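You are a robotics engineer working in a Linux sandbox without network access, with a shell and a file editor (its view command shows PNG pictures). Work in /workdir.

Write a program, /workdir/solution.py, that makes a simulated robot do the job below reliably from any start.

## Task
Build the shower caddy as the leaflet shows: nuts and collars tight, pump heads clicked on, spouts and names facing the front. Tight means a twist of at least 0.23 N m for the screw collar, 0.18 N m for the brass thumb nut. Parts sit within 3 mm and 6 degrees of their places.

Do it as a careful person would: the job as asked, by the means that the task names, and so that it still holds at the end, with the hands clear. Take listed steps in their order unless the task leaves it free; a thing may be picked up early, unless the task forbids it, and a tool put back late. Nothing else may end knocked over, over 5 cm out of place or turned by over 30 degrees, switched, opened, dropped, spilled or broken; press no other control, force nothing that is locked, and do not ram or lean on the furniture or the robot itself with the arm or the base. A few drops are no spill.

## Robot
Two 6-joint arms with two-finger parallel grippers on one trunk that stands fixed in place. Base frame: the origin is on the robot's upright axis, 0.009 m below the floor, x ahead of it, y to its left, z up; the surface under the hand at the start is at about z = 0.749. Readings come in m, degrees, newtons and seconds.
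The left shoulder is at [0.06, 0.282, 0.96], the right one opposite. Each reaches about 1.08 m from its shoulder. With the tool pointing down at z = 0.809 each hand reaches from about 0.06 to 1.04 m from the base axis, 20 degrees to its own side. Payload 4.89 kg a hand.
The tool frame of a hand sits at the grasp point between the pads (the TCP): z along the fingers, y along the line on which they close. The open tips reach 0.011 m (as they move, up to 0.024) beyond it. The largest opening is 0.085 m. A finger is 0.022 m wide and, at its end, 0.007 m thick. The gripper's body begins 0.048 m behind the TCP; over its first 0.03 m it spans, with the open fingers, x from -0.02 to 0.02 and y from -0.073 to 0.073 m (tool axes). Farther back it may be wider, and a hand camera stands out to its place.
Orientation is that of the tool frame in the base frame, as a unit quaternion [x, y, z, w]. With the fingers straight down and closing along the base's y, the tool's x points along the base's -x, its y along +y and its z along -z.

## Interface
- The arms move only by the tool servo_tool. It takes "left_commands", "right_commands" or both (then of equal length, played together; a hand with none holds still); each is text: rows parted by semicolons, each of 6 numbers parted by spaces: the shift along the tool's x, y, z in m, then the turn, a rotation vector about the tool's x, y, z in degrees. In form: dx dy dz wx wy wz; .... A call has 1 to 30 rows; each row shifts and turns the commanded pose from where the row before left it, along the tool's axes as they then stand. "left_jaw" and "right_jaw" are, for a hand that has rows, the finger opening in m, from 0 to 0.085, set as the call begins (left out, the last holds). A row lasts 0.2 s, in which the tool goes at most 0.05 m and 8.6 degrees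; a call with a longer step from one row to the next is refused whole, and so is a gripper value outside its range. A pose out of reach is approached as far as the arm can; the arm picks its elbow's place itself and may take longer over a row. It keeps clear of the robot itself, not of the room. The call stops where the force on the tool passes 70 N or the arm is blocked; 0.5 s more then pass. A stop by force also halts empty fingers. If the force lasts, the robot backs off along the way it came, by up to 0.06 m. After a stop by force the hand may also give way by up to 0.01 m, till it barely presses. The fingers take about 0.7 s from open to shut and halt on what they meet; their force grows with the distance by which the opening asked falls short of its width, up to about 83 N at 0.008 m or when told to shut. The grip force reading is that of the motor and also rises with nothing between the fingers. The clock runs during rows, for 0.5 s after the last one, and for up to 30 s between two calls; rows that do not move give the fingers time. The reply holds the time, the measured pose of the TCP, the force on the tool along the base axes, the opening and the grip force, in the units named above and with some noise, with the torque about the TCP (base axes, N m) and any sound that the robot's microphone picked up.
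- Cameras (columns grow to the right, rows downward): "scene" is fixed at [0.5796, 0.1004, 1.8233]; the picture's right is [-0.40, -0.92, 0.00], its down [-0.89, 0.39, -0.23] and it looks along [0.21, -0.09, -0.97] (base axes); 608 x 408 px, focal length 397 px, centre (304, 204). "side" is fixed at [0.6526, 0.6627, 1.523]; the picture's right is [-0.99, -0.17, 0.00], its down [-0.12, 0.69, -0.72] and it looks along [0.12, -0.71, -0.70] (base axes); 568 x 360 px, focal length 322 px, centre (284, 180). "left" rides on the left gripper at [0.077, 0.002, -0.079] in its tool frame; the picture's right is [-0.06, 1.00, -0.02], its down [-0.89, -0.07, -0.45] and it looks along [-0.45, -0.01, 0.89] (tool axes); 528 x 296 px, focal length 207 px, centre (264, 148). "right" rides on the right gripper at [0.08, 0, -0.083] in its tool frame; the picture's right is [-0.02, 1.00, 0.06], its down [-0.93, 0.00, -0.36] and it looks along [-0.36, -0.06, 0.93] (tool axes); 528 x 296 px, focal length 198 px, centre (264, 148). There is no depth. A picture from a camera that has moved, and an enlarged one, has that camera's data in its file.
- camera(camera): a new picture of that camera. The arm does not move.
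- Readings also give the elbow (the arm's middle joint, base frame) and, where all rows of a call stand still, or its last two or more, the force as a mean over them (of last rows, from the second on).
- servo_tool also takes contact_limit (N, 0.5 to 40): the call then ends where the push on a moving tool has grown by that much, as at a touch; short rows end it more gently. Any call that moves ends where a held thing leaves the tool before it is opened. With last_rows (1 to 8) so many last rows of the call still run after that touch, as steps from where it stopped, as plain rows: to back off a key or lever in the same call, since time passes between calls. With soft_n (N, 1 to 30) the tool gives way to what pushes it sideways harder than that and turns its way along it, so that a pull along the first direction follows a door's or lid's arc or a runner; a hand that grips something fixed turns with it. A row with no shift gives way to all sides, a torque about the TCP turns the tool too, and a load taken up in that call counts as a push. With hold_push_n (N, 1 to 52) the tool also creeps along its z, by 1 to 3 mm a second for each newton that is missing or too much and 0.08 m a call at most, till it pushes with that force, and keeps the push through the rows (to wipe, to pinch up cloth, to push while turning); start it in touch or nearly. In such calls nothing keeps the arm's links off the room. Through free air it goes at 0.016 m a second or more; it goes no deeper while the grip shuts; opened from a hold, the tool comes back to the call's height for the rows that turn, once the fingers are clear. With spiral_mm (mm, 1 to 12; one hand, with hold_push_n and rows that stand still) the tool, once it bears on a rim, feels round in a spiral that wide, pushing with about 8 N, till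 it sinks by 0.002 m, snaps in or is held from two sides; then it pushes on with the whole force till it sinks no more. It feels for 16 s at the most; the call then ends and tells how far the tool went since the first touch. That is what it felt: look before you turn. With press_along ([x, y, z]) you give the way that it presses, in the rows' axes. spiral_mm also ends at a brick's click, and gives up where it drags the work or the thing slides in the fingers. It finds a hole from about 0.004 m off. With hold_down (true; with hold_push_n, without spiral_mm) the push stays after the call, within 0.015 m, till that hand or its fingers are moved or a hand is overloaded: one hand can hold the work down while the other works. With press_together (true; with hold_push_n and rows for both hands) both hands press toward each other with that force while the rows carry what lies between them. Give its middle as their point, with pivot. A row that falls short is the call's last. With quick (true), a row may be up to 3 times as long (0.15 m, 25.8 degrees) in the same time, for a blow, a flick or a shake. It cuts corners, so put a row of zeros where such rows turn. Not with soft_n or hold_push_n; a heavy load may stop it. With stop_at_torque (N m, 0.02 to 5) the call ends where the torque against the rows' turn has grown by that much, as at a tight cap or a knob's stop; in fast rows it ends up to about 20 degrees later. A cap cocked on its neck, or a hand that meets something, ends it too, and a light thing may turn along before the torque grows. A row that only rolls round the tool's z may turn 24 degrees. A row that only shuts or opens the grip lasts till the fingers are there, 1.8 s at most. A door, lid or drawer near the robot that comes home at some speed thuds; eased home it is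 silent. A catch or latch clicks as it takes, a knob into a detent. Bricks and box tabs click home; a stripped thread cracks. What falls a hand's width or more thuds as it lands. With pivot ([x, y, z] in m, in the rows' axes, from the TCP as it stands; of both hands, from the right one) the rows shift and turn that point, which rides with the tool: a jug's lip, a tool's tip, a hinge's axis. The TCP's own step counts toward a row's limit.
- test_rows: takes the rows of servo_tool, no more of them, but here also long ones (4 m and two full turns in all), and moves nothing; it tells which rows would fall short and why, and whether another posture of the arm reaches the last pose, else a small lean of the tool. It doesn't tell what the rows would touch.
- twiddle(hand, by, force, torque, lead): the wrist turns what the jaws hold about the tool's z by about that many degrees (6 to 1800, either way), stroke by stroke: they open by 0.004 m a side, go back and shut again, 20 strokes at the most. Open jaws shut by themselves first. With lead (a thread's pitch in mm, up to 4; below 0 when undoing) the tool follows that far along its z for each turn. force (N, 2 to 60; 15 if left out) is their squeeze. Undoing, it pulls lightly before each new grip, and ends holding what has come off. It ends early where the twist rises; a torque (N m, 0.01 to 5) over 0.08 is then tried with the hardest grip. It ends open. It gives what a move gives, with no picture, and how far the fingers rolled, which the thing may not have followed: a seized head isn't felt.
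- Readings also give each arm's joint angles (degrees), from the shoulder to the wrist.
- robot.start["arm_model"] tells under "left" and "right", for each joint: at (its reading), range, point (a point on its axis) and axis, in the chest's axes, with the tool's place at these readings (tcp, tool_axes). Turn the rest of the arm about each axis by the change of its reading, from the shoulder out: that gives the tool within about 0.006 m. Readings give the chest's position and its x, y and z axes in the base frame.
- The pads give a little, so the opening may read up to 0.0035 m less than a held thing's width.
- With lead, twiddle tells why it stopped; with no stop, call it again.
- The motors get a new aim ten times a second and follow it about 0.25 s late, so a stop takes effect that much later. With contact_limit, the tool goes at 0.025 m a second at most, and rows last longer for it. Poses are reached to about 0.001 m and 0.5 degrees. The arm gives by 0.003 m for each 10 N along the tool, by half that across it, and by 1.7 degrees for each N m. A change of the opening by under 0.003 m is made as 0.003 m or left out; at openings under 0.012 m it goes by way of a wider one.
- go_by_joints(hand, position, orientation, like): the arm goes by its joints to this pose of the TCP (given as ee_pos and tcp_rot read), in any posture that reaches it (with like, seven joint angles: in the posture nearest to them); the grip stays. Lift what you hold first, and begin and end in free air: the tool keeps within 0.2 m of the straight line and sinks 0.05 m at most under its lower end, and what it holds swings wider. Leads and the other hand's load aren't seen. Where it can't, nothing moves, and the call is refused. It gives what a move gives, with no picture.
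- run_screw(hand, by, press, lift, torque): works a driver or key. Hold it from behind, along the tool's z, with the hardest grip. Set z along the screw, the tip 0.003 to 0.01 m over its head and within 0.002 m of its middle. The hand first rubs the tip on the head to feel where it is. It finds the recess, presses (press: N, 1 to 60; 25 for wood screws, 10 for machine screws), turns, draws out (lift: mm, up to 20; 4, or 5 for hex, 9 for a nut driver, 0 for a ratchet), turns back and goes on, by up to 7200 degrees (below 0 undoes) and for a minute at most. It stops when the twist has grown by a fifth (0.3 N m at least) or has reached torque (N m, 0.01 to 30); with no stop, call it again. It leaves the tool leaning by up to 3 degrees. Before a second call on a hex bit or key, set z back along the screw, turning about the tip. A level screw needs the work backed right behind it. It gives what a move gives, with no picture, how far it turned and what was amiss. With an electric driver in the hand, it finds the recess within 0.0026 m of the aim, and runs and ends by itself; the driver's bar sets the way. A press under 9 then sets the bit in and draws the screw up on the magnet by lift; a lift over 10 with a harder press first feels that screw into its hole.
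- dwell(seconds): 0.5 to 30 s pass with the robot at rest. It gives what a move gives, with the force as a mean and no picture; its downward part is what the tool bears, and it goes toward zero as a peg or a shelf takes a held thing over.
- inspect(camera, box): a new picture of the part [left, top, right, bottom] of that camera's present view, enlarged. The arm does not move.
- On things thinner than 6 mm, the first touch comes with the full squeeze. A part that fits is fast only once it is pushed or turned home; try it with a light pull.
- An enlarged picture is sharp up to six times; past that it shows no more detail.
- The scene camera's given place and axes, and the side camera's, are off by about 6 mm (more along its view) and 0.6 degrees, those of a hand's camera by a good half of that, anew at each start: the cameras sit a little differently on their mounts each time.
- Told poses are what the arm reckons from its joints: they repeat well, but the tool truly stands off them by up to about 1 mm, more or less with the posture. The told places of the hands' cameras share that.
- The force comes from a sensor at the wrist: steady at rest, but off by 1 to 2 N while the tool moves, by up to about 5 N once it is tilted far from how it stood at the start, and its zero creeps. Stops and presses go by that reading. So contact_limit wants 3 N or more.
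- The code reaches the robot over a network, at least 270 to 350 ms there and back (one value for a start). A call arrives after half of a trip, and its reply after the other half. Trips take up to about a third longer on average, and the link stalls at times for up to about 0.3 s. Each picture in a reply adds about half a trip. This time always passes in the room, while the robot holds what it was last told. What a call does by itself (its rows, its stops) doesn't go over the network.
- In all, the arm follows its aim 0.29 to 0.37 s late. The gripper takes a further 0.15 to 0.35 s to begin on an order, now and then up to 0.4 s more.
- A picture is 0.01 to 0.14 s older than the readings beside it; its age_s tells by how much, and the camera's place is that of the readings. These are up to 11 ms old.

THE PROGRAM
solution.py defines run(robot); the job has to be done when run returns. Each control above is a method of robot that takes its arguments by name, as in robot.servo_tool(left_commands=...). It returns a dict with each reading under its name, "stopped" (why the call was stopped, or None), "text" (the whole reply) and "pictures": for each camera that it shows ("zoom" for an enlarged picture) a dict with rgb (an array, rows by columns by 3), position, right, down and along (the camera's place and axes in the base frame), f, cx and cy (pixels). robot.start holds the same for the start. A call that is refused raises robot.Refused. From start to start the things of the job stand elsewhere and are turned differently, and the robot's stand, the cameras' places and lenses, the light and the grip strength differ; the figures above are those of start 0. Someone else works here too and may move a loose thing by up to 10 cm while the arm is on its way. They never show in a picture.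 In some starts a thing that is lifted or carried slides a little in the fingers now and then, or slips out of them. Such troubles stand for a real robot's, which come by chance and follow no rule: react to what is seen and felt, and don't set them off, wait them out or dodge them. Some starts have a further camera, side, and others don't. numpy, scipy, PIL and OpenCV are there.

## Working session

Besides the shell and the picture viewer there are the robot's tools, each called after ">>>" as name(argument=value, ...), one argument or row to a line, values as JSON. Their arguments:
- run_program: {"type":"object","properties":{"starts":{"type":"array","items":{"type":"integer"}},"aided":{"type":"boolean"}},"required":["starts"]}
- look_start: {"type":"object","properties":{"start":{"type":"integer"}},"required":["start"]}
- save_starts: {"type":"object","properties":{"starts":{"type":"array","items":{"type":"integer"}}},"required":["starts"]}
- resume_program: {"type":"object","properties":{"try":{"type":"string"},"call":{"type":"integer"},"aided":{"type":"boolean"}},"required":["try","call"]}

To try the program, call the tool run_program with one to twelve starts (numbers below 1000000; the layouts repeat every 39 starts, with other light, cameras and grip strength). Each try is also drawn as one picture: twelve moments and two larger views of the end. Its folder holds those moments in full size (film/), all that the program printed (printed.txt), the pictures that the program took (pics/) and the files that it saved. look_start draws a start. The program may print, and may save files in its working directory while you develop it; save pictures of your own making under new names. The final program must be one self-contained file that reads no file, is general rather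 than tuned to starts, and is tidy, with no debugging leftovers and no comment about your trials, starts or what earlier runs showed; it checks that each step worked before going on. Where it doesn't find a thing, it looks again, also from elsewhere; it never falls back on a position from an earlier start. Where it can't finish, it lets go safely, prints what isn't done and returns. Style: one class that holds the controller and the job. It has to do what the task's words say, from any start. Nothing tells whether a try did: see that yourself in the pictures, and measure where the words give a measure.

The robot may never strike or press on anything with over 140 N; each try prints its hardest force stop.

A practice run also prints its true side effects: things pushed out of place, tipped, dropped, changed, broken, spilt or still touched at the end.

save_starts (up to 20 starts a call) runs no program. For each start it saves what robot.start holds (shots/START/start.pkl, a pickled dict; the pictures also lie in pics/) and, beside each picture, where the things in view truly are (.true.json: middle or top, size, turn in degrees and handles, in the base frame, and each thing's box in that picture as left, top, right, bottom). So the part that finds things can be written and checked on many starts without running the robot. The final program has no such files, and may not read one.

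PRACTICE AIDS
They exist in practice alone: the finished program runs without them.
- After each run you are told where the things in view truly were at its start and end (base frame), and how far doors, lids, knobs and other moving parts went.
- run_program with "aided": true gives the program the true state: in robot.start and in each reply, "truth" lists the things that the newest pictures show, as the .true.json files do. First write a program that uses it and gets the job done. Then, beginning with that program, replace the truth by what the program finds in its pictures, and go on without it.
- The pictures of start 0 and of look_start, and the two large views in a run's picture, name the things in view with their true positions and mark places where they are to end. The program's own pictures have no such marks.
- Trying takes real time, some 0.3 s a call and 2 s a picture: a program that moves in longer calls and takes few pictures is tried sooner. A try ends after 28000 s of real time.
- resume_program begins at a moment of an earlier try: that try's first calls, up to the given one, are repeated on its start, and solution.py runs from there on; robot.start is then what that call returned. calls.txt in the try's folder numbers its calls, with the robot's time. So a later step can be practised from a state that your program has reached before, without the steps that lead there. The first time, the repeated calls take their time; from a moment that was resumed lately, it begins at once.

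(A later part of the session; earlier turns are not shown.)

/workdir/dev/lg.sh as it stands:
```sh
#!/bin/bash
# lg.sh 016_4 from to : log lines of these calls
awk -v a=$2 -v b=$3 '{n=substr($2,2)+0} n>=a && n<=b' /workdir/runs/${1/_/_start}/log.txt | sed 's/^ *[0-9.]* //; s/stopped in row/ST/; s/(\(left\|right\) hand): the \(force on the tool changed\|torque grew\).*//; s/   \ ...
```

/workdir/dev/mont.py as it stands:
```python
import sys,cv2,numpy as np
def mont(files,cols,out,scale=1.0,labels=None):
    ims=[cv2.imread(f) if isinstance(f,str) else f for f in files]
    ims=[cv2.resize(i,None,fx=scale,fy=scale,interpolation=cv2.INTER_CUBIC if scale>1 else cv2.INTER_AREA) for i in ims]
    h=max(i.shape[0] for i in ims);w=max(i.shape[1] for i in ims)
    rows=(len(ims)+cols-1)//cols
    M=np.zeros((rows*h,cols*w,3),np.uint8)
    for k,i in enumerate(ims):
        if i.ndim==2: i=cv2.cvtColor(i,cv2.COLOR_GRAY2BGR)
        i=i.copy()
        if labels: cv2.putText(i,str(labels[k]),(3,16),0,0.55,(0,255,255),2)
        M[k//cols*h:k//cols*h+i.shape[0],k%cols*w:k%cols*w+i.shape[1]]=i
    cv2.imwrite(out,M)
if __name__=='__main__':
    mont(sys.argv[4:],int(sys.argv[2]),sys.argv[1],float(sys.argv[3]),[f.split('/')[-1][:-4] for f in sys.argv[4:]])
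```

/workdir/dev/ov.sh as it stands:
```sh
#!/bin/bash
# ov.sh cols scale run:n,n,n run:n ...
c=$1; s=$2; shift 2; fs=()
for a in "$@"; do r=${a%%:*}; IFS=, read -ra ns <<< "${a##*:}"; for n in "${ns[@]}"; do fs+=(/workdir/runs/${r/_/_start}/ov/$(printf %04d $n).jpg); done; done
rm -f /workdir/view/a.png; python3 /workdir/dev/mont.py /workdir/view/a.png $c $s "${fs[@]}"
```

```bash
cd /workdir && cat src/g_job.py dev/harness.py dev/ed.py dev/sum.py dev/ld.py dev/sim.py
```

```text
    # ------------------------------------------------------------ bringing the base within reach

    def awkwardness(self, poses):
        """How hard it is to build on the base in each of these poses."""
        columns = apply(poses, self.scale * np.array([(x, ROW, 0) for x in COLUMNS]))[..., :2]
        left, right = (np.maximum(length(columns - (60, 420 * side)) - 880, 0).mean(-1) for side in HANDS.values())
        askew = abs(wrap(heading(poses) + 90))
        return 0.4 * left + 0.6 * right + np.where(askew > 45, 300, np.maximum(askew - 15, 0) / 2)

    def base_move(self):
        """A better pose for the base and the plan that gets it there, if the gain is worth the move."""
        base, charts = self.base, self.charts(self.base)
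        headings = np.r_[-125:-54:7, heading(base.pose) + np.arange(-14, 15, 7)]
        x, y, turn = (grid.ravel() for grid in np.meshgrid(np.arange(660, 1000, 8), np.arange(-220, 221, 20), headings))
        goals = frame(np.c_[x, y, 0 * x + self.table], np.outer(turn, Z))
        gains = self.awkwardness(base.pose) - self.awkwardness(goals) - 0.1 * length((goals - base.pose)[:, :2, 3])
        goals = goals[np.argsort(-gains)[:np.sum(gains > 12)]]
        sole = underside(base.shape[:1])
        goals = goals[self.free(charts[20], goals, sole[::7])]
        goals = goals[self.free(charts[20], goals, np.vstack([sole, sole + 22 * Y]))]
        picks = self.options(base, base.pose, charts, self.APPROACH)
        for goal in goals[np.unique(np.geomspace(1, len(goals), 80).astype(int) - 1)] if len(goals) else ():
            slides = self.free(charts[2], np.array(straight(base.pose, goal, 5, 2)), sole).all()
            places = self.options(base, goal, charts, self.APPROACH)
            plan = pair(picks, {key: place for key, place in places.items() if slides or place[1].hold.lifts})
            if plan:
                return goal, plan, slides
        return None

    def bring_base(self):
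        """Slides or carries the base until it faces the robot and both hands can work on it."""
        for _ in range(4):
            move = self.base_move()
            if not move:
                return
            goal, plan, slides = move
            self.reach_for(self.base, plan)
            self.take(self.base, plan)
            if slides:
                self.lead(plan.hand, straight(self.tool(plan.hand), goal @ inverse(self.held.offset), 8, 2))
            else:
                tall = relief(self.floor, self.others(self.base)) > self.table + 45
                spots = frame(np.mgrid[-200:1:20, -100:101:20, :1].reshape(3, -1).T + goal[:3, 3])
                room = CELL * ndimage.distance_transform_edt(~tall)[cells(spots[:, :3, 3])]
                spot = spots[np.argmax(np.minimum(room, self.base.radius + 20) - 0.1 * length((spots - goal)[:, :3, 3]))]
                ways = [spot @ about(Z, heading(pose)) for pose in (self.base.pose, goal)]
                for pose in (*ways * int(length(turn_between(*ways)) > 45), goal):
                    self.carry(moved(pose, 60 * Z))
                self.steer(plan.hand, moved(goal, 15 * Z) @ inverse(self.held.offset))
                self.feel(plan.hand, moved(goal, -10 * Z) @ inverse(self.held.offset), 25, 4)
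            self.base.pose = goal
            self.let_go(plan.hand, 30)
            self.travel(plan.hand, reachable(plan.hand, moved(self.tool(plan.hand), 100 * Z)))
            self.locate(plan.hand, self.base, 14)

    # ------------------------------------------------------------ the steps

    def part_for(self, step):
        """The loose part for a step; like parts go to their seats in their order from left to right."""
        loose = sorted((thing for thing in self.known(step.name, step.colour) if not thing.seat),
                       key=lambda thing: -thing.pose[1, 3])
        if not loose:
            raise RuntimeError(f"no {step.name} is to be seen")
        return loose

    def deliver(self, step):
        """Takes a loose part to its seat, by way of the table where one grip will not do."""
        ways = []
        for rank, thing in enumerate(self.part_for(step)):
            charts = self.charts(thing)
            picks = self.options(thing, thing.pose, charts, self.APPROACH)
            places = self.options(thing, self.seat(step), charts, self.RELEASE)
            plan = pair(picks, places)
            ways.append((plan.cost + 15 * rank if plan else 1000 if picks else 2000, thing, plan, picks, places, charts))
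        _, thing, plan, picks, places, charts = min(ways, key=lambda way: way[0])
        unread, stop = thing.name == "name" and not thing.checked, None
        if not plan and not unread:
            stop, plan = self.stopover(thing, picks, places, charts)
        if not plan and not (unread and picks):
            raise RuntimeError(f"no hand can bring the {thing.name} to its seat")
        view = self.reach_for(thing, plan or pair(picks, picks))
        if unread and (self.read_name(view, thing) or not plan):
            return
        self.take(thing, plan)
        if stop is None:
            self.insert(step)
        else:
            self.put_down(stop)

    def install(self, step):
        for _ in range(5):
            thing = next((thing for thing in self.things if thing.seat is step), None)
            if thing:
                break
            self.deliver(step)
        else:
            raise RuntimeError(f"the {step.name} does not get to its seat")
        if step.pitch and not thing.fast:
            self.screw(thing)
        elif step.sink and not thing.fast:
            self.click_on(thing)
        step.done = True

    def persist(self, action, *arguments):
        """Does something; after a mishap it frees the hands, looks again and tries anew."""
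        for tries_left in reversed(range(self.TRIES)):
            try:
                return action(*arguments)
            except (RuntimeError, self.robot.Refused) as mishap:
                print(f"{mishap}")
                self.free_hands()
                if not tries_left:
                    raise
                self.review()

    def free_hands(self):
        """Puts back what a hand still holds and lifts the hands clear."""
        held = self.held
        if held and "left the tool" not in (self.reading["stopped"] or ""):
            self.put_down(held.origin)
        self.held = None
        for hand in HANDS:
            if self.tool(hand)[2, 3] < self.table + 260:
                self.let_go(hand, 30)

    def build(self):
        try:
            self.first_look()
            self.persist(self.bring_base)
            for step in self.steps:
                self.persist(self.install, step)
        except (RuntimeError, self.robot.Refused) as trouble:
            print(f"Stopped: {trouble}. Not done:", ", ".join(step.name for step in self.steps if not step.done))
        self.station_both(*self.PARK)


def run(robot):
    CaddyBuilder(robot).build()


# ======================= dev harness
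import time as _t, pickle as _p, os as _os, traceback as _tb
np.set_printoptions(precision=1, suppress=True, linewidth=200)
_log = open('log.txt', 'w', buffering=1); _S = Record(n=0, c=None, k=0, t0=_t.time()); _os.makedirs('ov', exist_ok=True)
def _say(*a): print('%6.1f #%d' % (_S.c.reading['time_s'], _S.n), *a, file=_log)
def _P(p): return '%s h%.1f t%.1f' % (p[:3, 3], heading(p), np.degrees(np.arccos(min(1, p[2, 2]))))
class _R:
    def __init__(s, r): s.r = r; s.start = r.start; s.Refused = r.Refused
    def __getattr__(s, name):
        def f(**k):
            r = getattr(s.r, name)(**k); _S.n += 1
            if name == 'servo_tool':
                h = 'left' if 'left_commands' in k else 'right'
                ex = [l.replace("; the commanded pose now lies on the row's line, as far along as the tool got", '')[:170] for l in r['text'].split('\n') if not l.startswith(('left_', 'right_', 'chest', 'time_s', 'left joints', 'right joints'))]
                print('%6.1f #%d   .' % (r['time_s'], _S.n), h[0], k[h + '_commands'].count(';') + 1, *[a[:5] + '=%.3g' % v for a, v in k.items() if not isinstance(v, (str, list))], 1000 * np.array(r[h + '_ee_pos']), 'F', np.array(r[h + '_contact_force']), 'T', *r[h + '_wrist_torque'], 'gap %.1f %.0f' % (1000 * r[h + '_finger_gap'], r[h + '_gripper_force']), 'e%.0f s%.0f' % tuple(r[h + '_joint angles'][3::3]), *ex, file=_log)
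            elif 'truth' in r: _S.truth = r['truth']
            return r
        return f
def _draw(view, items, tag):
    im = cv2.resize((255 * view.light[..., ::-1] ** .42).clip(0, 255).astype('u1'), None, fx=1.5, fy=1.5, interpolation=cv2.INTER_CUBIC) if not hasattr(view, 'im') else view.im
    for (shape, pose, others), c in items:
        for u in project(view, apply(pose, seen_edges(view, shape, pose, view.blockers + others, 6)[:, :3])): cv2.circle(im, tuple(np.round(((u + .5) * 1.5 - .5) * 16).astype(int)), 14, c, -1, cv2.LINE_AA, 4)
    cv2.putText(im, '%d %s' % (view.n, tag), (4, 42 if hasattr(view, 'im') else 20), 0, .7, (0, 255, 255), 2); view.im = im
    cv2.imwrite('ov/%04d.jpg' % view.n, im)
def _wrap(name, before=None, after=None):
    f = getattr(CaddyBuilder, name)
    def g(s, *a, **k):
        m = before(s, *a, **k) if before else None; r = None
        try: r = f(s, *a, **k); return r
        except Exception as e:
            if not hasattr(e, 'told'): e.told = 1; _say('!!!', name, repr(e)[:200])
            raise
        finally:
            if after: after(s, m, r, *a, **k)
    setattr(CaddyBuilder, name, g)
_refine = refine
def refine(*a, **k):
    r = _refine(*a, **k); _S.clear = r[0]; return r
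def _dump(s, tag): _p.dump({k: v for k, v in vars(s).items() if k not in ('robot', 'grasps', 'lens', 'reading') and (k != 'floor' or tag == 'first')} | ({'lens': s.lens} if tag == 'first' else {}) | {'reading': {k: v for k, v in s.reading.items() if k != 'pictures'}}, open('ov/%s.pkl' % tag, 'wb'))
def _fit(s, m, r, views, thing, *a, **k):
    mid = Z * 115 * s.scale if thing.name == 'pump' else thing.middle
    _say('fit', thing.name, thing.colour, '%.2f' % _S.clear, _P(thing.pose), 'moved', apply(thing.pose - m, mid), turn_between(m, thing.pose), [v.n for v in views])
    for view in views: _draw(view, [((thing.shape, thing.pose, s.screens(thing, thing.pose)), (0, 0, 255))], '%s %.2f' % (thing.name, _S.clear))
_wrap('fit', lambda s, v, t, *a, **k: t.pose, _fit)
def _cg(s, m, r, view, *a):
    t = s.held.thing; _say('grip', t.name, '%.2f' % _S.clear, 'foot', (s.held.offset - m)[:3, 3], turn_between(m, s.held.offset)); _draw(view, [((t.shape, s.in_hand(), []), (0, 255, 0))], 'held %.2f' % _S.clear)
_wrap('check_grip', lambda s, *a: s.held.offset, _cg)
_wrap('close_up', None, lambda s, *a, **k: _dump(s, '%04d' % _S.n)); _wrap('develop', None, lambda s, m, r, *a: setattr(r, 'n', _S.n))
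_wrap('reach_for', lambda s, t, p: _say('HOVER', t.name, t.colour, _P(t.pose), p.hand, 'tilt', p.pick.tilt, 'closing', p.pick.closing, p.place.closing, 'at', p.pick.point, 'cost %.0f' % p.cost))
_wrap('install', lambda s, st: _say('== STEP', st.name, st.colour, st.place, 'real %.0f cpu %.0f' % (_t.time() - _S.t0, _t.process_time())))
def _fl(s, *a):
    _say('LOOK s=%.4f z=%.1f' % (s.scale, s.table), 'missing', [(t.name, t.colour) for g in s.missing() for t in g], ['%s %.2f' % (t.name, getattr(t, 'clear', 0)) for t in s.things if getattr(t, 'clear', 1) < .5]); _dump(s, 'first' if not _S.k else 'look%04d' % _S.n); _S.k += 1
_wrap('first_look', None, _fl); _wrap('review', lambda s, *a: _dump(s, 'pre%04d' % _S.n), _fl)
_wrap('base_move', None, lambda s, m, r: _say('BASE', _P(s.base.pose), '->', r and (_P(r[0]), r[2])))
_wrap('stroke_plan', None, lambda s, m, r, t: r and _say('SCREW', r[0], 'tilt', r[1].tilt, 'arc', 10 * len(r[2]) - 10))
_wrap('feel', None, lambda s, m, r, h, goal, *a, **k: _say('feel', r, (s.tool(h) - goal)[:3, 3]))
_wrap('seek', None, lambda s, m, r, h, goal, *a, **k: _say('SEEK', r, (s.tool(h) - goal)[:3, 3], turn_between(goal, s.tool(h))))
_wrap('read_name', None, lambda s, m, r, v, t: _say('NAME', t.colour, t.checked, r))
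_wrap('twist', None, lambda s, m, r, h: _S.tw.append(r)); _S.tw = []
_wrap('tighten', lambda s, *a: _S.tw.clear(), lambda s, m, r, h, *a: _say('TIGHT', r, 'grip %.0f' % s.reading[h + '_gripper_force'], *_S.tw))
_wrap('follow_caddy', lambda s, h: s.base.pose, lambda s, m, r, h: _say('FOLLOW %.2f' % _S.clear, (s.base.pose - m)[:3, 3], turn_between(m, s.base.pose)))
CaddyBuilder.TRIES = 2
for _n in ('take', 'insert', 'screw', 'click_on', 'bring_base', 'put_down', 'build'): _wrap(_n)
def run(robot):
    c = _S.c = CaddyBuilder(_R(robot))
    if 'STEPS' in globals(): c.steps = [s for i, s in enumerate(c.steps) if i in STEPS]
    try: c.build()
    except Exception: print(_tb.format_exc()[-1200:])
    _say('END real %.0f cpu %.0f' % (_t.time() - _S.t0, _t.process_time())); _dump(c, 'end')
def resumed(robot, run, tag):
    """builder with the pickled state of an earlier run"""
    d = '/workdir/runs/' + run.replace('_', '_start') + '/ov/'; r = _R(robot); now = robot.start
    r.start = _p.load(open('/workdir/shots/%d/start.pkl' % (int(run.split('_')[1]) % 39), 'rb')); c = _S.c = CaddyBuilder(r)
    vars(c).update(_p.load(open(d + 'first.pkl', 'rb'))); vars(c).update(_p.load(open(d + ('%04d' % tag if isinstance(tag, int) else tag) + '.pkl', 'rb'))); c.note(now); _S.k = 0
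    for t in c.things: vars(t).update({k: v for k, v in vars(c.new_thing(t.name, t.colour)).items() if k not in ('pose', 'seat', 'checked', 'fast') or not hasattr(t, k)})
    _dump(c, 'first'); return c
import glob
def sub(a,b):
    fs=[f for f in sorted(glob.glob('/workdir/src/*.py')) if a in open(f).read()]
    assert len(fs)==1 and open(fs[0]).read().count(a)==1,('matches',fs,a[:80])
    s=open(fs[0]).read(); open(fs[0],'w').write(s.replace(a,b))
def method(name,new):
    """replace a def (any indent) by new text; empty text deletes it"""
    import re
    hits=[]
    for f in sorted(glob.glob('/workdir/src/*.py')):
        s=open(f).read()
        for m in re.finditer(r'^( {0,4})def %s\(.*\n(?:\n*\1 .*\n)*'%name,s,re.M): hits.append((f,s,m))
    assert len(hits)==1,(name,len(hits))
    f,s,m=hits[0]; new=new.strip('\n')
    open(f,'w').write(s[:m.start()]+new+'\n'+s[m.end():] if new else s[:m.start()].rstrip('\n')+'\n'+s[m.end():])
# one line per step of a run's log:  python3 dev/sum.py 016
import sys,re,glob
for d in sorted(glob.glob('/workdir/runs/%s*'%sys.argv[1].replace('_','_start')),key=lambda d:int(d.split('start')[-1])):
    t=open(d+'/log.txt').read(); out=[]
    for i,p in enumerate(re.split(r'(?m)^(?=.*== STEP)',t)):
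        m=re.search(r'STEP (\w+)',p); n=m[1][:3] if m else 'pre'
        hv=''.join(h[0]+x for h,x in re.findall(r'HOVER.* (left|right) tilt (\S+)',p))
        pk=[len(re.findall(r'   \. . 2 \[',a))+1 for a in re.findall(r'(?s) grip ((?:(?! grip ).)*?)SEEK',p)]
        sc=re.search(r'SCREW (.)\S+ tilt (\S+) arc (\d+)',p)
        out.append(n+':'+hv+(' p'+'+'.join(map(str,pk)) if pk and pk!=[1] else '')+(' ~%s%s/%sx%d'%(*sc.groups(),p.count('quick=')+1) if sc else '')+''.join(' [#%s %s]'%(a,re.sub(r"RuntimeError\(.|stopped in row \d+ |; the comm.*|.\)$",'',b)[:60]) for a,b in re.findall(r'#(\d+) !!! \w+ (.*)',p)))
    print(d.split('start')[-1],'|',', '.join(out),'|',t.strip().split('\n')[-1][:40].strip())
import os; os.environ['OMP_NUM_THREADS']=os.environ['OPENBLAS_NUM_THREADS']='1'
import json,glob,sys,re,pickle,time
sys.path.insert(0,'/workdir/dev')
_src=''.join(open(f).read() for f in sorted(glob.glob('/workdir/src/*.py'))); open('/tmp/all.py','w').write(_src); exec(compile(_src,'/tmp/all.py','exec')); cv2.setNumThreads(0)
from truth import truth,start
from mont import mont
np.set_printoptions(precision=2,suppress=True,linewidth=170)
def pic(f):
    j=json.load(open(f[:-3]+'json')); j['rgb']=cv2.imread(f)[...,::-1].copy(); return j
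def stitched(fs):
    p=[pic(f) for f in fs]; a=[q['rgb'] for q in p]
    return dict(p[0],rgb=np.vstack([np.hstack(a[:2]),np.hstack(a[2:])]))
def toolpose(r,h): return frame(1000*np.array(r[h+'_ee_pos']),Rotation.from_quat(r[h+'_tcp_rot']).as_rotvec(degrees=True))
def mount(i,h): s=start(i); return inverse(toolpose(s,h))@camera_pose(s['pictures'][h])
def survey_pics(i):
    fs=sorted(glob.glob(f'/workdir/runs/012_start{i}/pics/*zoom.png'))
    return [(c,stitched(fs[4*k:4*k+4])) for k,c in enumerate(['left','right']*3+['scene'])]
def show(v,sets,k=1.,gam=.42):
    im=cv2.resize((255*v.light[...,::-1]**gam).clip(0,255).astype('u1'),None,fx=k,fy=k,interpolation=cv2.INTER_CUBIC)
    for P,c in zip(sets,itertools.cycle([(0,0,255),(0,255,0),(255,0,255),(0,255,255)])):
        for u in project(v,P):
            if abs(u).max()<3000: cv2.circle(im,tuple(np.round(((u+.5)*k-.5)*16).astype(int)),10,c,-1,cv2.LINE_AA,4)
    return im
def rundir(r): return '/workdir/runs/'+r.replace('_','_start',1)
def zooms(r):
    d=rundir(r); ns=[int(l.split()[0]) for l in open(d+'/calls.txt') if 'inspect' in l]
    return dict(zip(ns,sorted(glob.glob(d+'/pics/*zoom.png'),key=lambda f:int(f.split('/')[-1].split('_')[0]))))
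def state(r,tag):
    c=CaddyBuilder(Record(start=start(int(r.split('_')[1])%39))); d=rundir(r); c.floor=pickle.load(open(d+'/ov/first.pkl','rb'))['floor']
    vars(c).update(pickle.load(open(d+'/ov/%s.pkl'%('%04d'%tag if isinstance(tag,int) else tag),'rb')))
    for t in c.things: vars(t).update({k:v for k,v in vars(c.new_thing(t.name,t.colour)).items() if k not in ('pose','seat','checked','fast') or not hasattr(t,k)})
    return c
def moment(r,n):
    """builder state and view of close-up call n"""
    c=state(r,n); p=pic(zooms(r)[n]); h=min(HANDS,key=lambda h:length(c.tool(h)[:3,3]-camera_pose(p)[:3,3]))
    return c,c.develop(h,p)
def events(r,pat): return [(int(m[0]),m[1]) for m in re.findall(r'#(\d+) (%s.*)'%pat,open(rundir(r)+'/log.txt').read())]
def over(v,items,k=1.5,txt=''):
    im=show(v,[apply(P,seen_edges(v,t.shape,P,v.blockers+o,5)[:,:3]) for t,P,o in items],k); cv2.putText(im,txt,(4,20),0,.7,(0,255,255),2); return im
def first_views(r,c):
    fs=list(zooms(r).values())[:28]; ps=[(cam,stitched(fs[4*k:4*k+4])) for k,cam in enumerate(['left','right']*3+['scene'])]
    return [c.develop(*p) for p in ps[-1:]+ps[:-1]]
# kinematic dry run of the planner on a saved first look
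from ld import *
import multiprocessing as mp
class Fake:
    class Refused(Exception): pass
    def __init__(s,c): s.c=c; s.t=0; s.out=[]
    def servo_tool(s,**k):
        c=s.c; r=dict(c.reading,stopped=None,text='snap')
        for h in HANDS:
            if h+'_commands' not in k: continue
            rows=np.array([[float(x) for x in a.split()] for a in k[h+'_commands'].split(';')]); T=c.tool(h); q=3 if k.get('quick') else 1
            for a in rows:
                assert length(a[:3])<=.05*q and length(a[3:])<=max(8.6*q,24*(length(a[3:5])<1e-3)),(a,k.keys())
                T=T@frame(1000*a[:3],a[3:]); p=posture(h,T)
                if p.span>816 or abs(p.spin)>174: s.out.append('[span %.0f spin %.0f]'%(p.span,p.spin))
            r[h+'_ee_pos']=T[:3,3]/1000; r[h+'_tcp_rot']=Rotation.from_matrix(T[:3,:3]).as_quat()
            if h+'_jaw' in k: r[h+'_finger_gap']=k[h+'_jaw']
        s.t+=.85+.2*len(rows); return r
def load(f):
    c=CaddyBuilder(Record(start=start(0))); d=pickle.load(open(f,'rb'))
    for k in ('scale','table','floor','things','base'): setattr(c,k,d[k])
    for t in c.things: vars(t).update(vars(c.new_thing(t.name,t.colour)),pose=t.pose)
    return c
def dry(f):
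    c=load(f); R=c.robot=Fake(c); o=R.out; t0=time.process_time(); rng=np.random.default_rng(len(f)+int(c.table*100))
    c.station_both(*c.PARK)
    c.fit=c.check_grip=c.confirm=c.watch=lambda *a,**k:None
    c.close_up=lambda h,*a:Record(blockers=[],tool=c.tool(h),pose=c.tool(h)@c.mount[h],f=200,centre=np.array([264,148]),size=np.array([528,296]))
    def rn(v,t):
        t.checked=True
        if rng.random()<.5: t.pose=t.pose@about(Z,180); return True
    c.read_name=rn; tk=c.take
    def take(t,p):
        j=c.jaws; c.jaws=lambda h,w:j(h,p.pick.width); tk(t,p); c.jaws=j; o.append('%s:%s%d(%.0f)'%(t.name[:3],p.hand[0],p.pick.tilt,p.cost))
    c.take=take
    def screw(t):
        h,g,arc=c.stroke_plan(t); o.append('~%s%d/%d'%(h[0],g.tilt,10*len(arc)-10)); t.pose=moved(t.pose,-6*Z)
    c.screw=screw; b=lambda:'(%.0f,%.0f,%.0f)'%(*c.base.pose[:2,3],heading(c.base.pose))
    o.append(b())
    try: c.bring_base()
    except RuntimeError as e: o.append('!!'+str(e))
    o.append(b())
    for s in c.steps:
        try: c.install(s)
        except (RuntimeError,ValueError) as e: o.append('!!'+str(e)[:40])
    return '%s t%.0f cpu%.0f '%(re.findall(r'\d+',f)[-1],R.t,time.process_time()-t0)+' '.join(o)
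if __name__=='__main__':
    for r in mp.Pool(2).imap(dry,sys.argv[1:]): print(r,flush=True)
```

```bash
cd /workdir && python3 dev/sum.py 018; ls runs | tail -8; ls /tmp/c*.pkl 2>/dev/null; grep -n "NAME\|STEP name" runs/018_start*/log.txt | cut -c1-150
```

```text
1 | pre:, tra:r0, bot:l-15, pla:l-25, nut:r-10 [#92 the nut is not where it should be], nut:r-10 ~r0/300x7, pum:r-20, col:l-20 ~r-20/150x7, hea:l-20, nam:r5r-5 p9+9+9 [#351 the name does not go in], nam:r0 p9+9+9 [#467 the name does not go in] | 900.5 #476 END real 1194 cpu 40
4 | pre:r-5, tra:r0, bot:l-25, pla:r0, nut:r-5 ~r0/300x8, pum:r-15, col:r-10 ~r0/300x4, hea:r-10, nam:r0 p8, nam:r-20 p9+1, nam:r0 | 690.0 #355 END real 821 cpu 39
5 | pre:l-5, tra:l0, bot:l-5, pla:l-5, nut:l-20 ~r-30/130x20, pum:r-40, col:l-10 ~l0/300x3, hea:l-10, nam:r20r-30, nam:r0r-20, nam:r5 | 726.0 #323 END real 825 cpu 35
7 | pre:l-20, tra:r-5, bot:l-20, pla:r-30, nut:r-5 ~r0/300x9 [#157 the caddy has moved], nut: ~r0/300x1 [#200 the caddy has moved] | 396.3 #201 END real 456 cpu 33
016_start2
016_start4
016_start7
017_start1
018_start1
018_start4
018_start5
018_start7
/tmp/c1.pkl
/tmp/c2.pkl
/tmp/c3.pkl
/tmp/c4.pkl
/tmp/c5.pkl
/tmp/c6.pkl
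runs/018_start1/log.txt:241: 532.4 #252 == STEP name green [-70.  -58.1   6. ] real 622 cpu 35
runs/018_start1/log.txt:247: 547.6 #257 NAME green 5.6679677302831 True
runs/018_start1/log.txt:407: 724.8 #373 == STEP name green [-70.  -58.1   6. ] real 915 cpu 38
runs/018_start4/log.txt:248: 499.4 #247 == STEP name green [-70.  -58.1   6. ] real 592 cpu 36
runs/018_start4/log.txt:254: 511.0 #252 NAME green 7.5599202743862675 False
runs/018_start4/log.txt:306: 567.6 #287 == STEP name orange [  0.  -58.1   6. ] real 681 cpu 37
runs/018_start4/log.txt:312: 578.9 #292 NAME orange 72.64359060476433 False
runs/018_start4/log.txt:375: 647.8 #335 == STEP name pink [ 70.  -58.1   6. ] real 785 cpu 39
runs/018_start4/log.txt:381: 658.9 #340 NAME pink 1.4455236508987543 False
runs/018_start5/log.txt:258: 598.4 #257 == STEP name green [-70.  -58.1   6. ] real 706 cpu 32
runs/018_start5/log.txt:264: 614.2 #262 NAME green 4.006238452498739 True
runs/018_start5/log.txt:285: 645.1 #280 == STEP name orange [  0.  -58.1   6. ] real 746 cpu 33
runs/018_start5/log.txt:290: 653.0 #284 NAME orange 13.547008907105127 True
runs/018_start5/log.txt:313: 684.3 #303 == STEP name pink [ 70.  -58.1   6. ] real 786 cpu 34
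runs/018_start5/log.txt:318: 691.2 #307 NAME pink 1.1535437338071393 False
```

```bash
cd /workdir && dev/lg.sh 018_1 252 305 | grep -v "^#[0-9]* r 2 " | head -70; dev/lg.sh 018_4 247 290 | grep -v "^#[0-9]* r 2 "
```

```text
#252 fit head dark 0.64 [879.7 -22.3 887.1] h-83.6 t0.0 moved [0.1 0. 0.1] [-0. -0. -0.6] [250, 252]
#252 == STEP name green [-70. -58.1 6. ] real 622 cpu 35
#252 HOVER name green [699.7 -241.8 737.4] h64.8 t2.5 right tilt 5 closing 0 0 at [0. 0. 21.8] cost 10
#253 l 25 [416.9 597.2 1098.4] F [0.1 0. 0.1] T 0.01 0.01 0.0 gap 32.8 0 e110 s-46
#254 r 23 right=0.0656 [675.4 -299.2 810.6] F [-0.2 -0.2 0.6] T 0.01 -0.04 0.01 gap 65.5 0 e99 s23
#256 r 4 [699.3 -243.6 814.4] F [0.1 -0.3 -0.1] T 0.04 -0.01 0.0 gap 65.5 0 e92 s27
#257 fit name green 0.77 [695.8 -241.3 736.6] h69.4 t6.1 moved [-2. 0.9 -0.8] [-1.5 7.8 4.8] [257, 255]
#257 NAME green 5.6679677302831 True
#257 HOVER name green [695.8 -241.3 736.6] h-110.6 t6.1 right tilt -5 closing 180 180 at [0. 0. 21.8] cost 3
#258 r 11 right=0.0656 [677.9 -296.9 816.8] F [-0.7 -0.1 -0.1] T 0.02 -0.11 0.01 gap 65.5 0 e99 s20
#260 r 4 [698. -240.5 813.7] F [0.1 -0.5 -0.1] T 0.04 -0.01 0.0 gap 65.5 0 e92 s25
#261 fit name green 0.79 [695.4 -241.4 736.2] h-111.1 t7.1 moved [-0.1 -0.1 -0.5] [-0.3 1. -0.5] [261, 259]
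#262 r 4 [698.9 -240.6 793.2] F [0.3 -0.3 0.1] T 0.04 0.03 0.0 gap 65.5 0 e92 s26
#263 r 5 conta=6 [698.9 -240.6 774. ] F [0.1 0.2 0.1] T -0.06 -0.02 0.01 gap 65.5 0 e92 s25
#263 feel False [0.1 0.3 0.4]
#264 r 1 right=0.0466 [698.9 -240.5 774.2] F [0. 0.5 0.2] T -0.1 -0.02 0.0 gap 52.1 54 e92 s26
#265 r 14 [776.1 95.8 793. ] F [0.1 -0.1 0.2] T 0.01 0.0 0.01 gap 52.1 55 e44 s20
#267 r 4 [783.8 35.7 794.2] F [0.2 1.1 -0.5] T -0.15 -0.01 -0.04 gap 52.1 55 e54 s16
#268 grip name 0.61 foot [-0.2 0.3 -0. ] [-0. 0. 0.7]
#268 fit base light 0.85 [852.5 -26.7 731.7] h-83.2 t0.0 moved [0.9 -0.8 -0.8] [-0. -0. -0.1] [268, 266]
#269 r 1 [785.1 35.9 786.2] F [-0.2 0.5 0.6] T -0.05 -0.04 -0.01 gap 52.1 55 e54 s16
#270 r 6 conta=4 [784.8 34.9 783.4] F [0.1 0.2 1.1] T -0.04 -0.01 0.01 gap 52.1 55 e54 s16 ST 5 
#270 feel True [-0.5 -0. 8.7]
#271 r 5 conta=8 [784.6 34.7 783.5] F [1. 0.5 1.5] T -0.13 0.12 -0.02 gap 52.1 54 e54 s16 ST 5 
#271 feel True [-0.2 -0.2 8.8]
#273 r 6 conta=4 [786.4 35.9 783.6] F [0. 0.1 1. ] T -0.06 -0.02 -0.03 gap 52.1 55 e53 s16 ST 5 
#273 feel True [0.4 1. 8.9]
#274 r 5 conta=8 [786.4 35.9 783.6] F [0. -0.3 1.2] T -0.04 0.01 -0.01 gap 52.1 55 e53 s16 ST 5 
#274 feel True [0. 0. 8.9]
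#276 r 6 conta=4 [785.8 34. 783.5] F [0.6 0.5 0.9] T -0.05 0.1 -0.01 gap 52.1 55 e53 s16 ST 4 
#276 feel True [-0.2 -0.6 8.8]
#277 r 5 conta=8 [785.8 34.2 783.3] F [0.6 0.1 0.6] T -0.04 0.02 0.0 gap 52.1 54 e53 s16 ST 5 
#277 feel True [0. 0.2 8.6]
#279 r 6 conta=4 [785.2 36.3 783.8] F [0.1 -0.2 0.7] T 0.01 0.02 -0.03 gap 52.1 55 e54 s16 ST 4 
#279 feel True [0.2 0.4 9.1]
#280 r 5 conta=8 [785.1 36.3 783.8] F [0.2 -0.2 0.7] T 0.0 -0.04 -0.01 gap 52.1 55 e54 s16 ST 5 
#280 feel True [-0.1 0. 9.1]
#282 r 6 conta=4 [785.7 34.9 783.5] F [0.4 -0.1 1. ] T 0.0 0.01 0.01 gap 52.1 55 e53 s16 ST 4 
#282 feel True [0.1 -0.4 8.8]
#283 r 5 conta=8 [785.7 35. 783.5] F [0.5 -0.2 1.9] T -0.09 0.07 0.0 gap 52.1 55 e53 s16 ST 5 
#283 feel True [0. 0.1 8.8]
#285 r 5 conta=4 [784.1 35.5 783.4] F [0.5 -0.2 1. ] T -0.01 0.0 0.02 gap 52.1 55 e54 s16 ST 4 
#285 feel True [0.1 -0.1 8.7]
#286 r 5 conta=8 [784. 35.7 783.3] F [0.7 0.2 1. ] T -0.05 0.04 0.01 gap 52.1 55 e54 s16 ST 5 
#286 feel True [-0.1 0.2 8.6]
#288 r 6 conta=4 [784.5 33.8 783.3] F [-0.1 0.5 0.6] T -0.09 -0.05 -0.01 gap 52.1 55 e54 s16 ST 4 
#288 feel True [-0.2 0.1 8.6]
#289 r 5 conta=8 [784.5 33.7 783.4] F [-0.1 0.9 0.9] T -0.15 -0.05 0.0 gap 52.1 55 e54 s16 ST 4 
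#289 feel True [0. -0.1 8.7]
#291 r 6 conta=4 [787.3 34.2 783.8] F [0. 0.7 0.9] T -0.13 -0.03 -0.01 gap 52.1 55 e54 s16 ST 4 
#291 feel True [0.4 -0.4 9.1]
#292 r 5 conta=8 [787.2 34.3 783.7] F [0.4 0.1 1.7] T -0.12 -0.01 0.01 gap 52.1 55 e54 s16 ST 5 
#292 feel True [-0.1 0.1 9. ]
#293 SEEK False [0.7 -1.7 9.8] [0.5 -0. -0.4]
#294 r 7 [776.8 94.6 793.8] F [0.2 0.2 0. ] T -0.04 0.0 0.01 gap 52.1 54 e44 s20
#296 r 4 [785.2 34.9 793.2] F [0.1 0.9 -0.2] T -0.11 0.0 -0.02 gap 52.1 55 e53 s16
#297 grip name 0.65 foot [0.7 -0.2 0.1] [0. 0.5 -0.1]
#297 fit base light 0.86 [852.2 -26.8 731.8] h-83.2 t0.1 moved [-0.3 -0.1 0.1] [-0. -0. -0.1] [297, 295]
#298 r 1 [785.3 35.8 786.4] F [0.3 0.3 0.3] T -0.07 0.04 0.0 gap 52.1 55 e54 s16
#299 r 6 conta=4 [785.3 36.1 783.3] F [0.3 0.4 0.8] T -0.11 0.0 0.0 gap 52.1 55 e54 s16 ST 5 
#299 feel True [-0.2 1. 8.3]
#300 r 5 conta=8 [785.1 36.3 783.2] F [0.3 0.4 1.2] T -0.11 0.05 0.01 gap 52.1 54 e54 s16 ST 5 
#300 feel True [-0.2 0.2 8.2]
#302 r 6 conta=4 [785.4 34.5 783.5] F [0. 0.3 1.2] T -0.05 0.01 0.01 gap 52.1 55 e54 s16 ST 4 
#302 feel True [-0.1 -0.3 8.5]
#303 r 5 conta=8 [785.4 34.5 783.5] F [0. 0.2 1.4] T -0.09 -0.02 0.0 gap 52.1 54 e54 s16 ST 5 
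#303 feel True [0. 0. 8.5]
#305 r 5 conta=4 [786.1 35.8 783.5] F [0.5 0.1 0.2] T -0.01 0.02 0.0 gap 52.1 54 e54 s16 ST 4 
#305 feel True [-0. 0.3 8.5]
#247 fit head dark 0.68 [883.7 -77.4 891.6] h-84.5 t0.0 moved [0.9 0.3 -0.3] [-0. -0. -0.6] [245, 247]
#247 == STEP name green [-70. -58.1 6. ] real 592 cpu 36
#247 HOVER name green [751.3 -430.8 741.3] h107.0 t2.7 right tilt 0 closing 180 180 at [0. 0. 25.1] cost 11
#248 r 30 right=0.0662 [731.7 -372. 829.4] F [-0.7 -0.1 1.7] T 0.04 -0.08 -0.03 gap 66.7 0 e93 s156
#249 r 1 right=0.0662 [731.7 -372.3 821.5] F [-1.3 0.6 0.2] T -0.07 -0.18 -0.03 gap 66.7 0 e94 s156
#251 r 4 [749.8 -429.9 822.5] F [-0.7 -1.1 0.6] T 0.19 -0.08 -0.01 gap 66.7 0 e90 s151
#252 fit name green 0.64 [750.6 -430.5 743.2] h108.2 t6.7 moved [-1.8 -0.3 1.8] [2.6 -4.5 1.3] [252, 250]
#252 NAME green 7.5599202743862675 False
#253 r 4 [746. -431.5 804.3] F [-1.3 0.5 1. ] T -0.06 -0.16 -0.02 gap 66.7 0 e96 s149
#254 r 5 conta=6 [745.8 -430.3 784.9] F [-1.1 -0.4 0.9] T 0.09 -0.11 -0.01 gap 66.7 0 e96 s149
#254 feel False [-0. 0.9 0.2]
#255 r 1 right=0.0472 [745.8 -430.3 784.8] F [-1.3 -0.3 1. ] T 0.06 -0.14 -0.02 gap 51.9 22 e96 s149
#256 r 29 [780.4 41.5 801.4] F [-0.7 -0.5 0.9] T 0.09 -0.1 0.0 gap 51.9 21 e47 s17
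#258 r 4 [788.3 -17.8 802. ] F [-0.8 -0.3 0.1] T 0.06 -0.13 0.0 gap 51.9 22 e54 s14
#259 grip name 0.58 foot [0.5 -0.4 0. ] [0.1 0.3 -0.3]
#259 fit base light 0.74 [854.9 -81.1 735.9] h-84.3 t0.0 moved [0.5 0.2 0.3] [-0. 0. -0.5] [259, 257]
#260 r 1 [790. -16.5 795. ] F [-1.7 -0.3 1.2] T 0.05 -0.23 -0.03 gap 51.9 22 e55 s14
#261 r 7 conta=4 [789.9 -16.4 794.1] F [-1.9 0. 1.8] T 0.03 -0.16 -0.01 gap 51.9 22 e55 s14 ST 4 
#261 feel True [-0.2 0.2 11.2]
#262 r 6 conta=8 [789.8 -16.7 793.7] F [-2. -0.5 1. ] T 0.09 -0.16 0.01 gap 51.9 21 e55 s14 ST 4 
#262 feel True [-0.1 -0.3 10.8]
#264 r 7 conta=4 [790.6 -16. 794.1] F [-0.4 0. 1.8] T 0.02 -0.04 -0.01 gap 51.9 22 e55 s15 ST 4 
#264 feel True [-0.1 -0. 11.2]
#265 r 6 conta=8 [790.6 -16.1 794. ] F [-1.1 0. 1.9] T 0.02 -0.15 0.0 gap 51.9 22 e55 s14 ST 4 
#265 feel True [0. -0.1 11.1]
#267 r 7 conta=4 [791.2 -17.7 794.4] F [-1.8 -0.7 1. ] T 0.13 -0.18 -0.03 gap 51.9 22 e54 s14 ST 4 
#267 feel True [0.5 -0.1 11.5]
#268 r 6 conta=8 [791.2 -17.8 794.3] F [-1.7 -0.8 1.3] T 0.15 -0.18 -0.03 gap 51.9 21 e54 s14 ST 4 
#268 feel True [0. -0.1 11.4]
#270 r 7 conta=4 [789.6 -15.7 793.6] F [-1.2 -0.6 0.7] T 0.04 -0.17 -0.02 gap 51.9 22 e54 s14 ST 4 
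#270 feel True [0.2 -0.1 10.7]
#271 r 6 conta=8 [789.2 -15.8 793. ] F [-2.1 -0.6 1.1] T 0.07 -0.12 0.0 gap 51.9 22 e54 s14 ST 4 
#271 feel True [-0.4 -0.1 10.1]
#273 r 7 conta=4 [789.2 -17.7 793. ] F [-1.1 0.2 0.9] T -0.01 -0.05 -0.01 gap 51.9 22 e56 s14 ST 4 
#273 feel True [-0.5 0.2 10.1]
#274 r 6 conta=8 [789.4 -17.7 792.8] F [-1.1 0.4 0.7] T 0.0 -0.15 -0.03 gap 51.9 21 e55 s14 ST 4 
#274 feel True [0.2 0. 9.9]
#276 r 7 conta=4 [791. -16.3 794. ] F [-1.7 -0.3 1. ] T 0.09 -0.2 0.0 gap 51.9 21 e54 s15 ST 4 
#276 feel True [-0.3 0.3 11.1]
#277 r 6 conta=8 [791.2 -16.3 794. ] F [-1.3 -0.1 1.7] T 0.05 -0.11 0.0 gap 51.9 22 e54 s14 ST 4 
#277 feel True [0.2 0. 11.1]
#279 r 7 conta=4 [790.4 -15.5 794.1] F [-0.8 -0.4 1.1] T 0.09 -0.11 0.0 gap 51.9 21 e54 s14 ST 4 
#279 feel True [0. -0.5 11.2]
#280 r 6 conta=8 [790.7 -15.6 794.2] F [-0.8 -0.8 1.4] T 0.12 -0.06 -0.01 gap 51.9 21 e54 s14 ST 4 
#280 feel True [0.3 -0.1 11.3]
#282 r 7 conta=4 [789.2 -16.7 787.4] F [0.1 1. 1. ] T -0.1 -0.05 -0.01 gap 51.9 21 e56 s14 ST 7 
#282 feel True [0.7 0.2 4.5]
#282 SEEK True [-0.9 -0.1 3.5] [-0.1 -0.3 0.5]
#283 r 1 right=0.0609 [789.1 -16.7 787.7] F [-0.6 0.8 0.9] T -0.06 -0.07 -0.02 gap 61.2 0 e56 s14
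#284 r 3 [788.9 -16.8 827.8] F [-1.1 0. 0.4] T 0.03 -0.14 -0.01 gap 61.2 0 e54 s14
#286 r 4 [783. 43.4 828.3] F [-0.5 -0.3 0.3] T 0.09 -0.07 0.0 gap 61.2 0 e45 s18
#287 fit name green 0.70 [788.8 -16.5 741.1] h-83.3 t4.2 moved [-0.2 0.3 -0.9] [0.9 4.1 1. ] [285, 287]
#287 == STEP name orange [0. -58.1 6. ] real 681 cpu 37
#287 HOVER name orange [776.4 -509.6 741.2] h107.5 t2.1 right tilt -20 closing 180 180 at [0. 0. 25.1] cost 25
#288 r 30 right=0.0662 [758.9 -452.6 865.6] F [-1.2 -0.4 0.4] T 0.07 -0.19 0.0 gap 66.4 0 e67 s153
```

```bash
cd /workdir && dev/ov.sh 2 1 018_1:261,268,266 018_4:259 018_4:252,287
```

```text
(no output)
```

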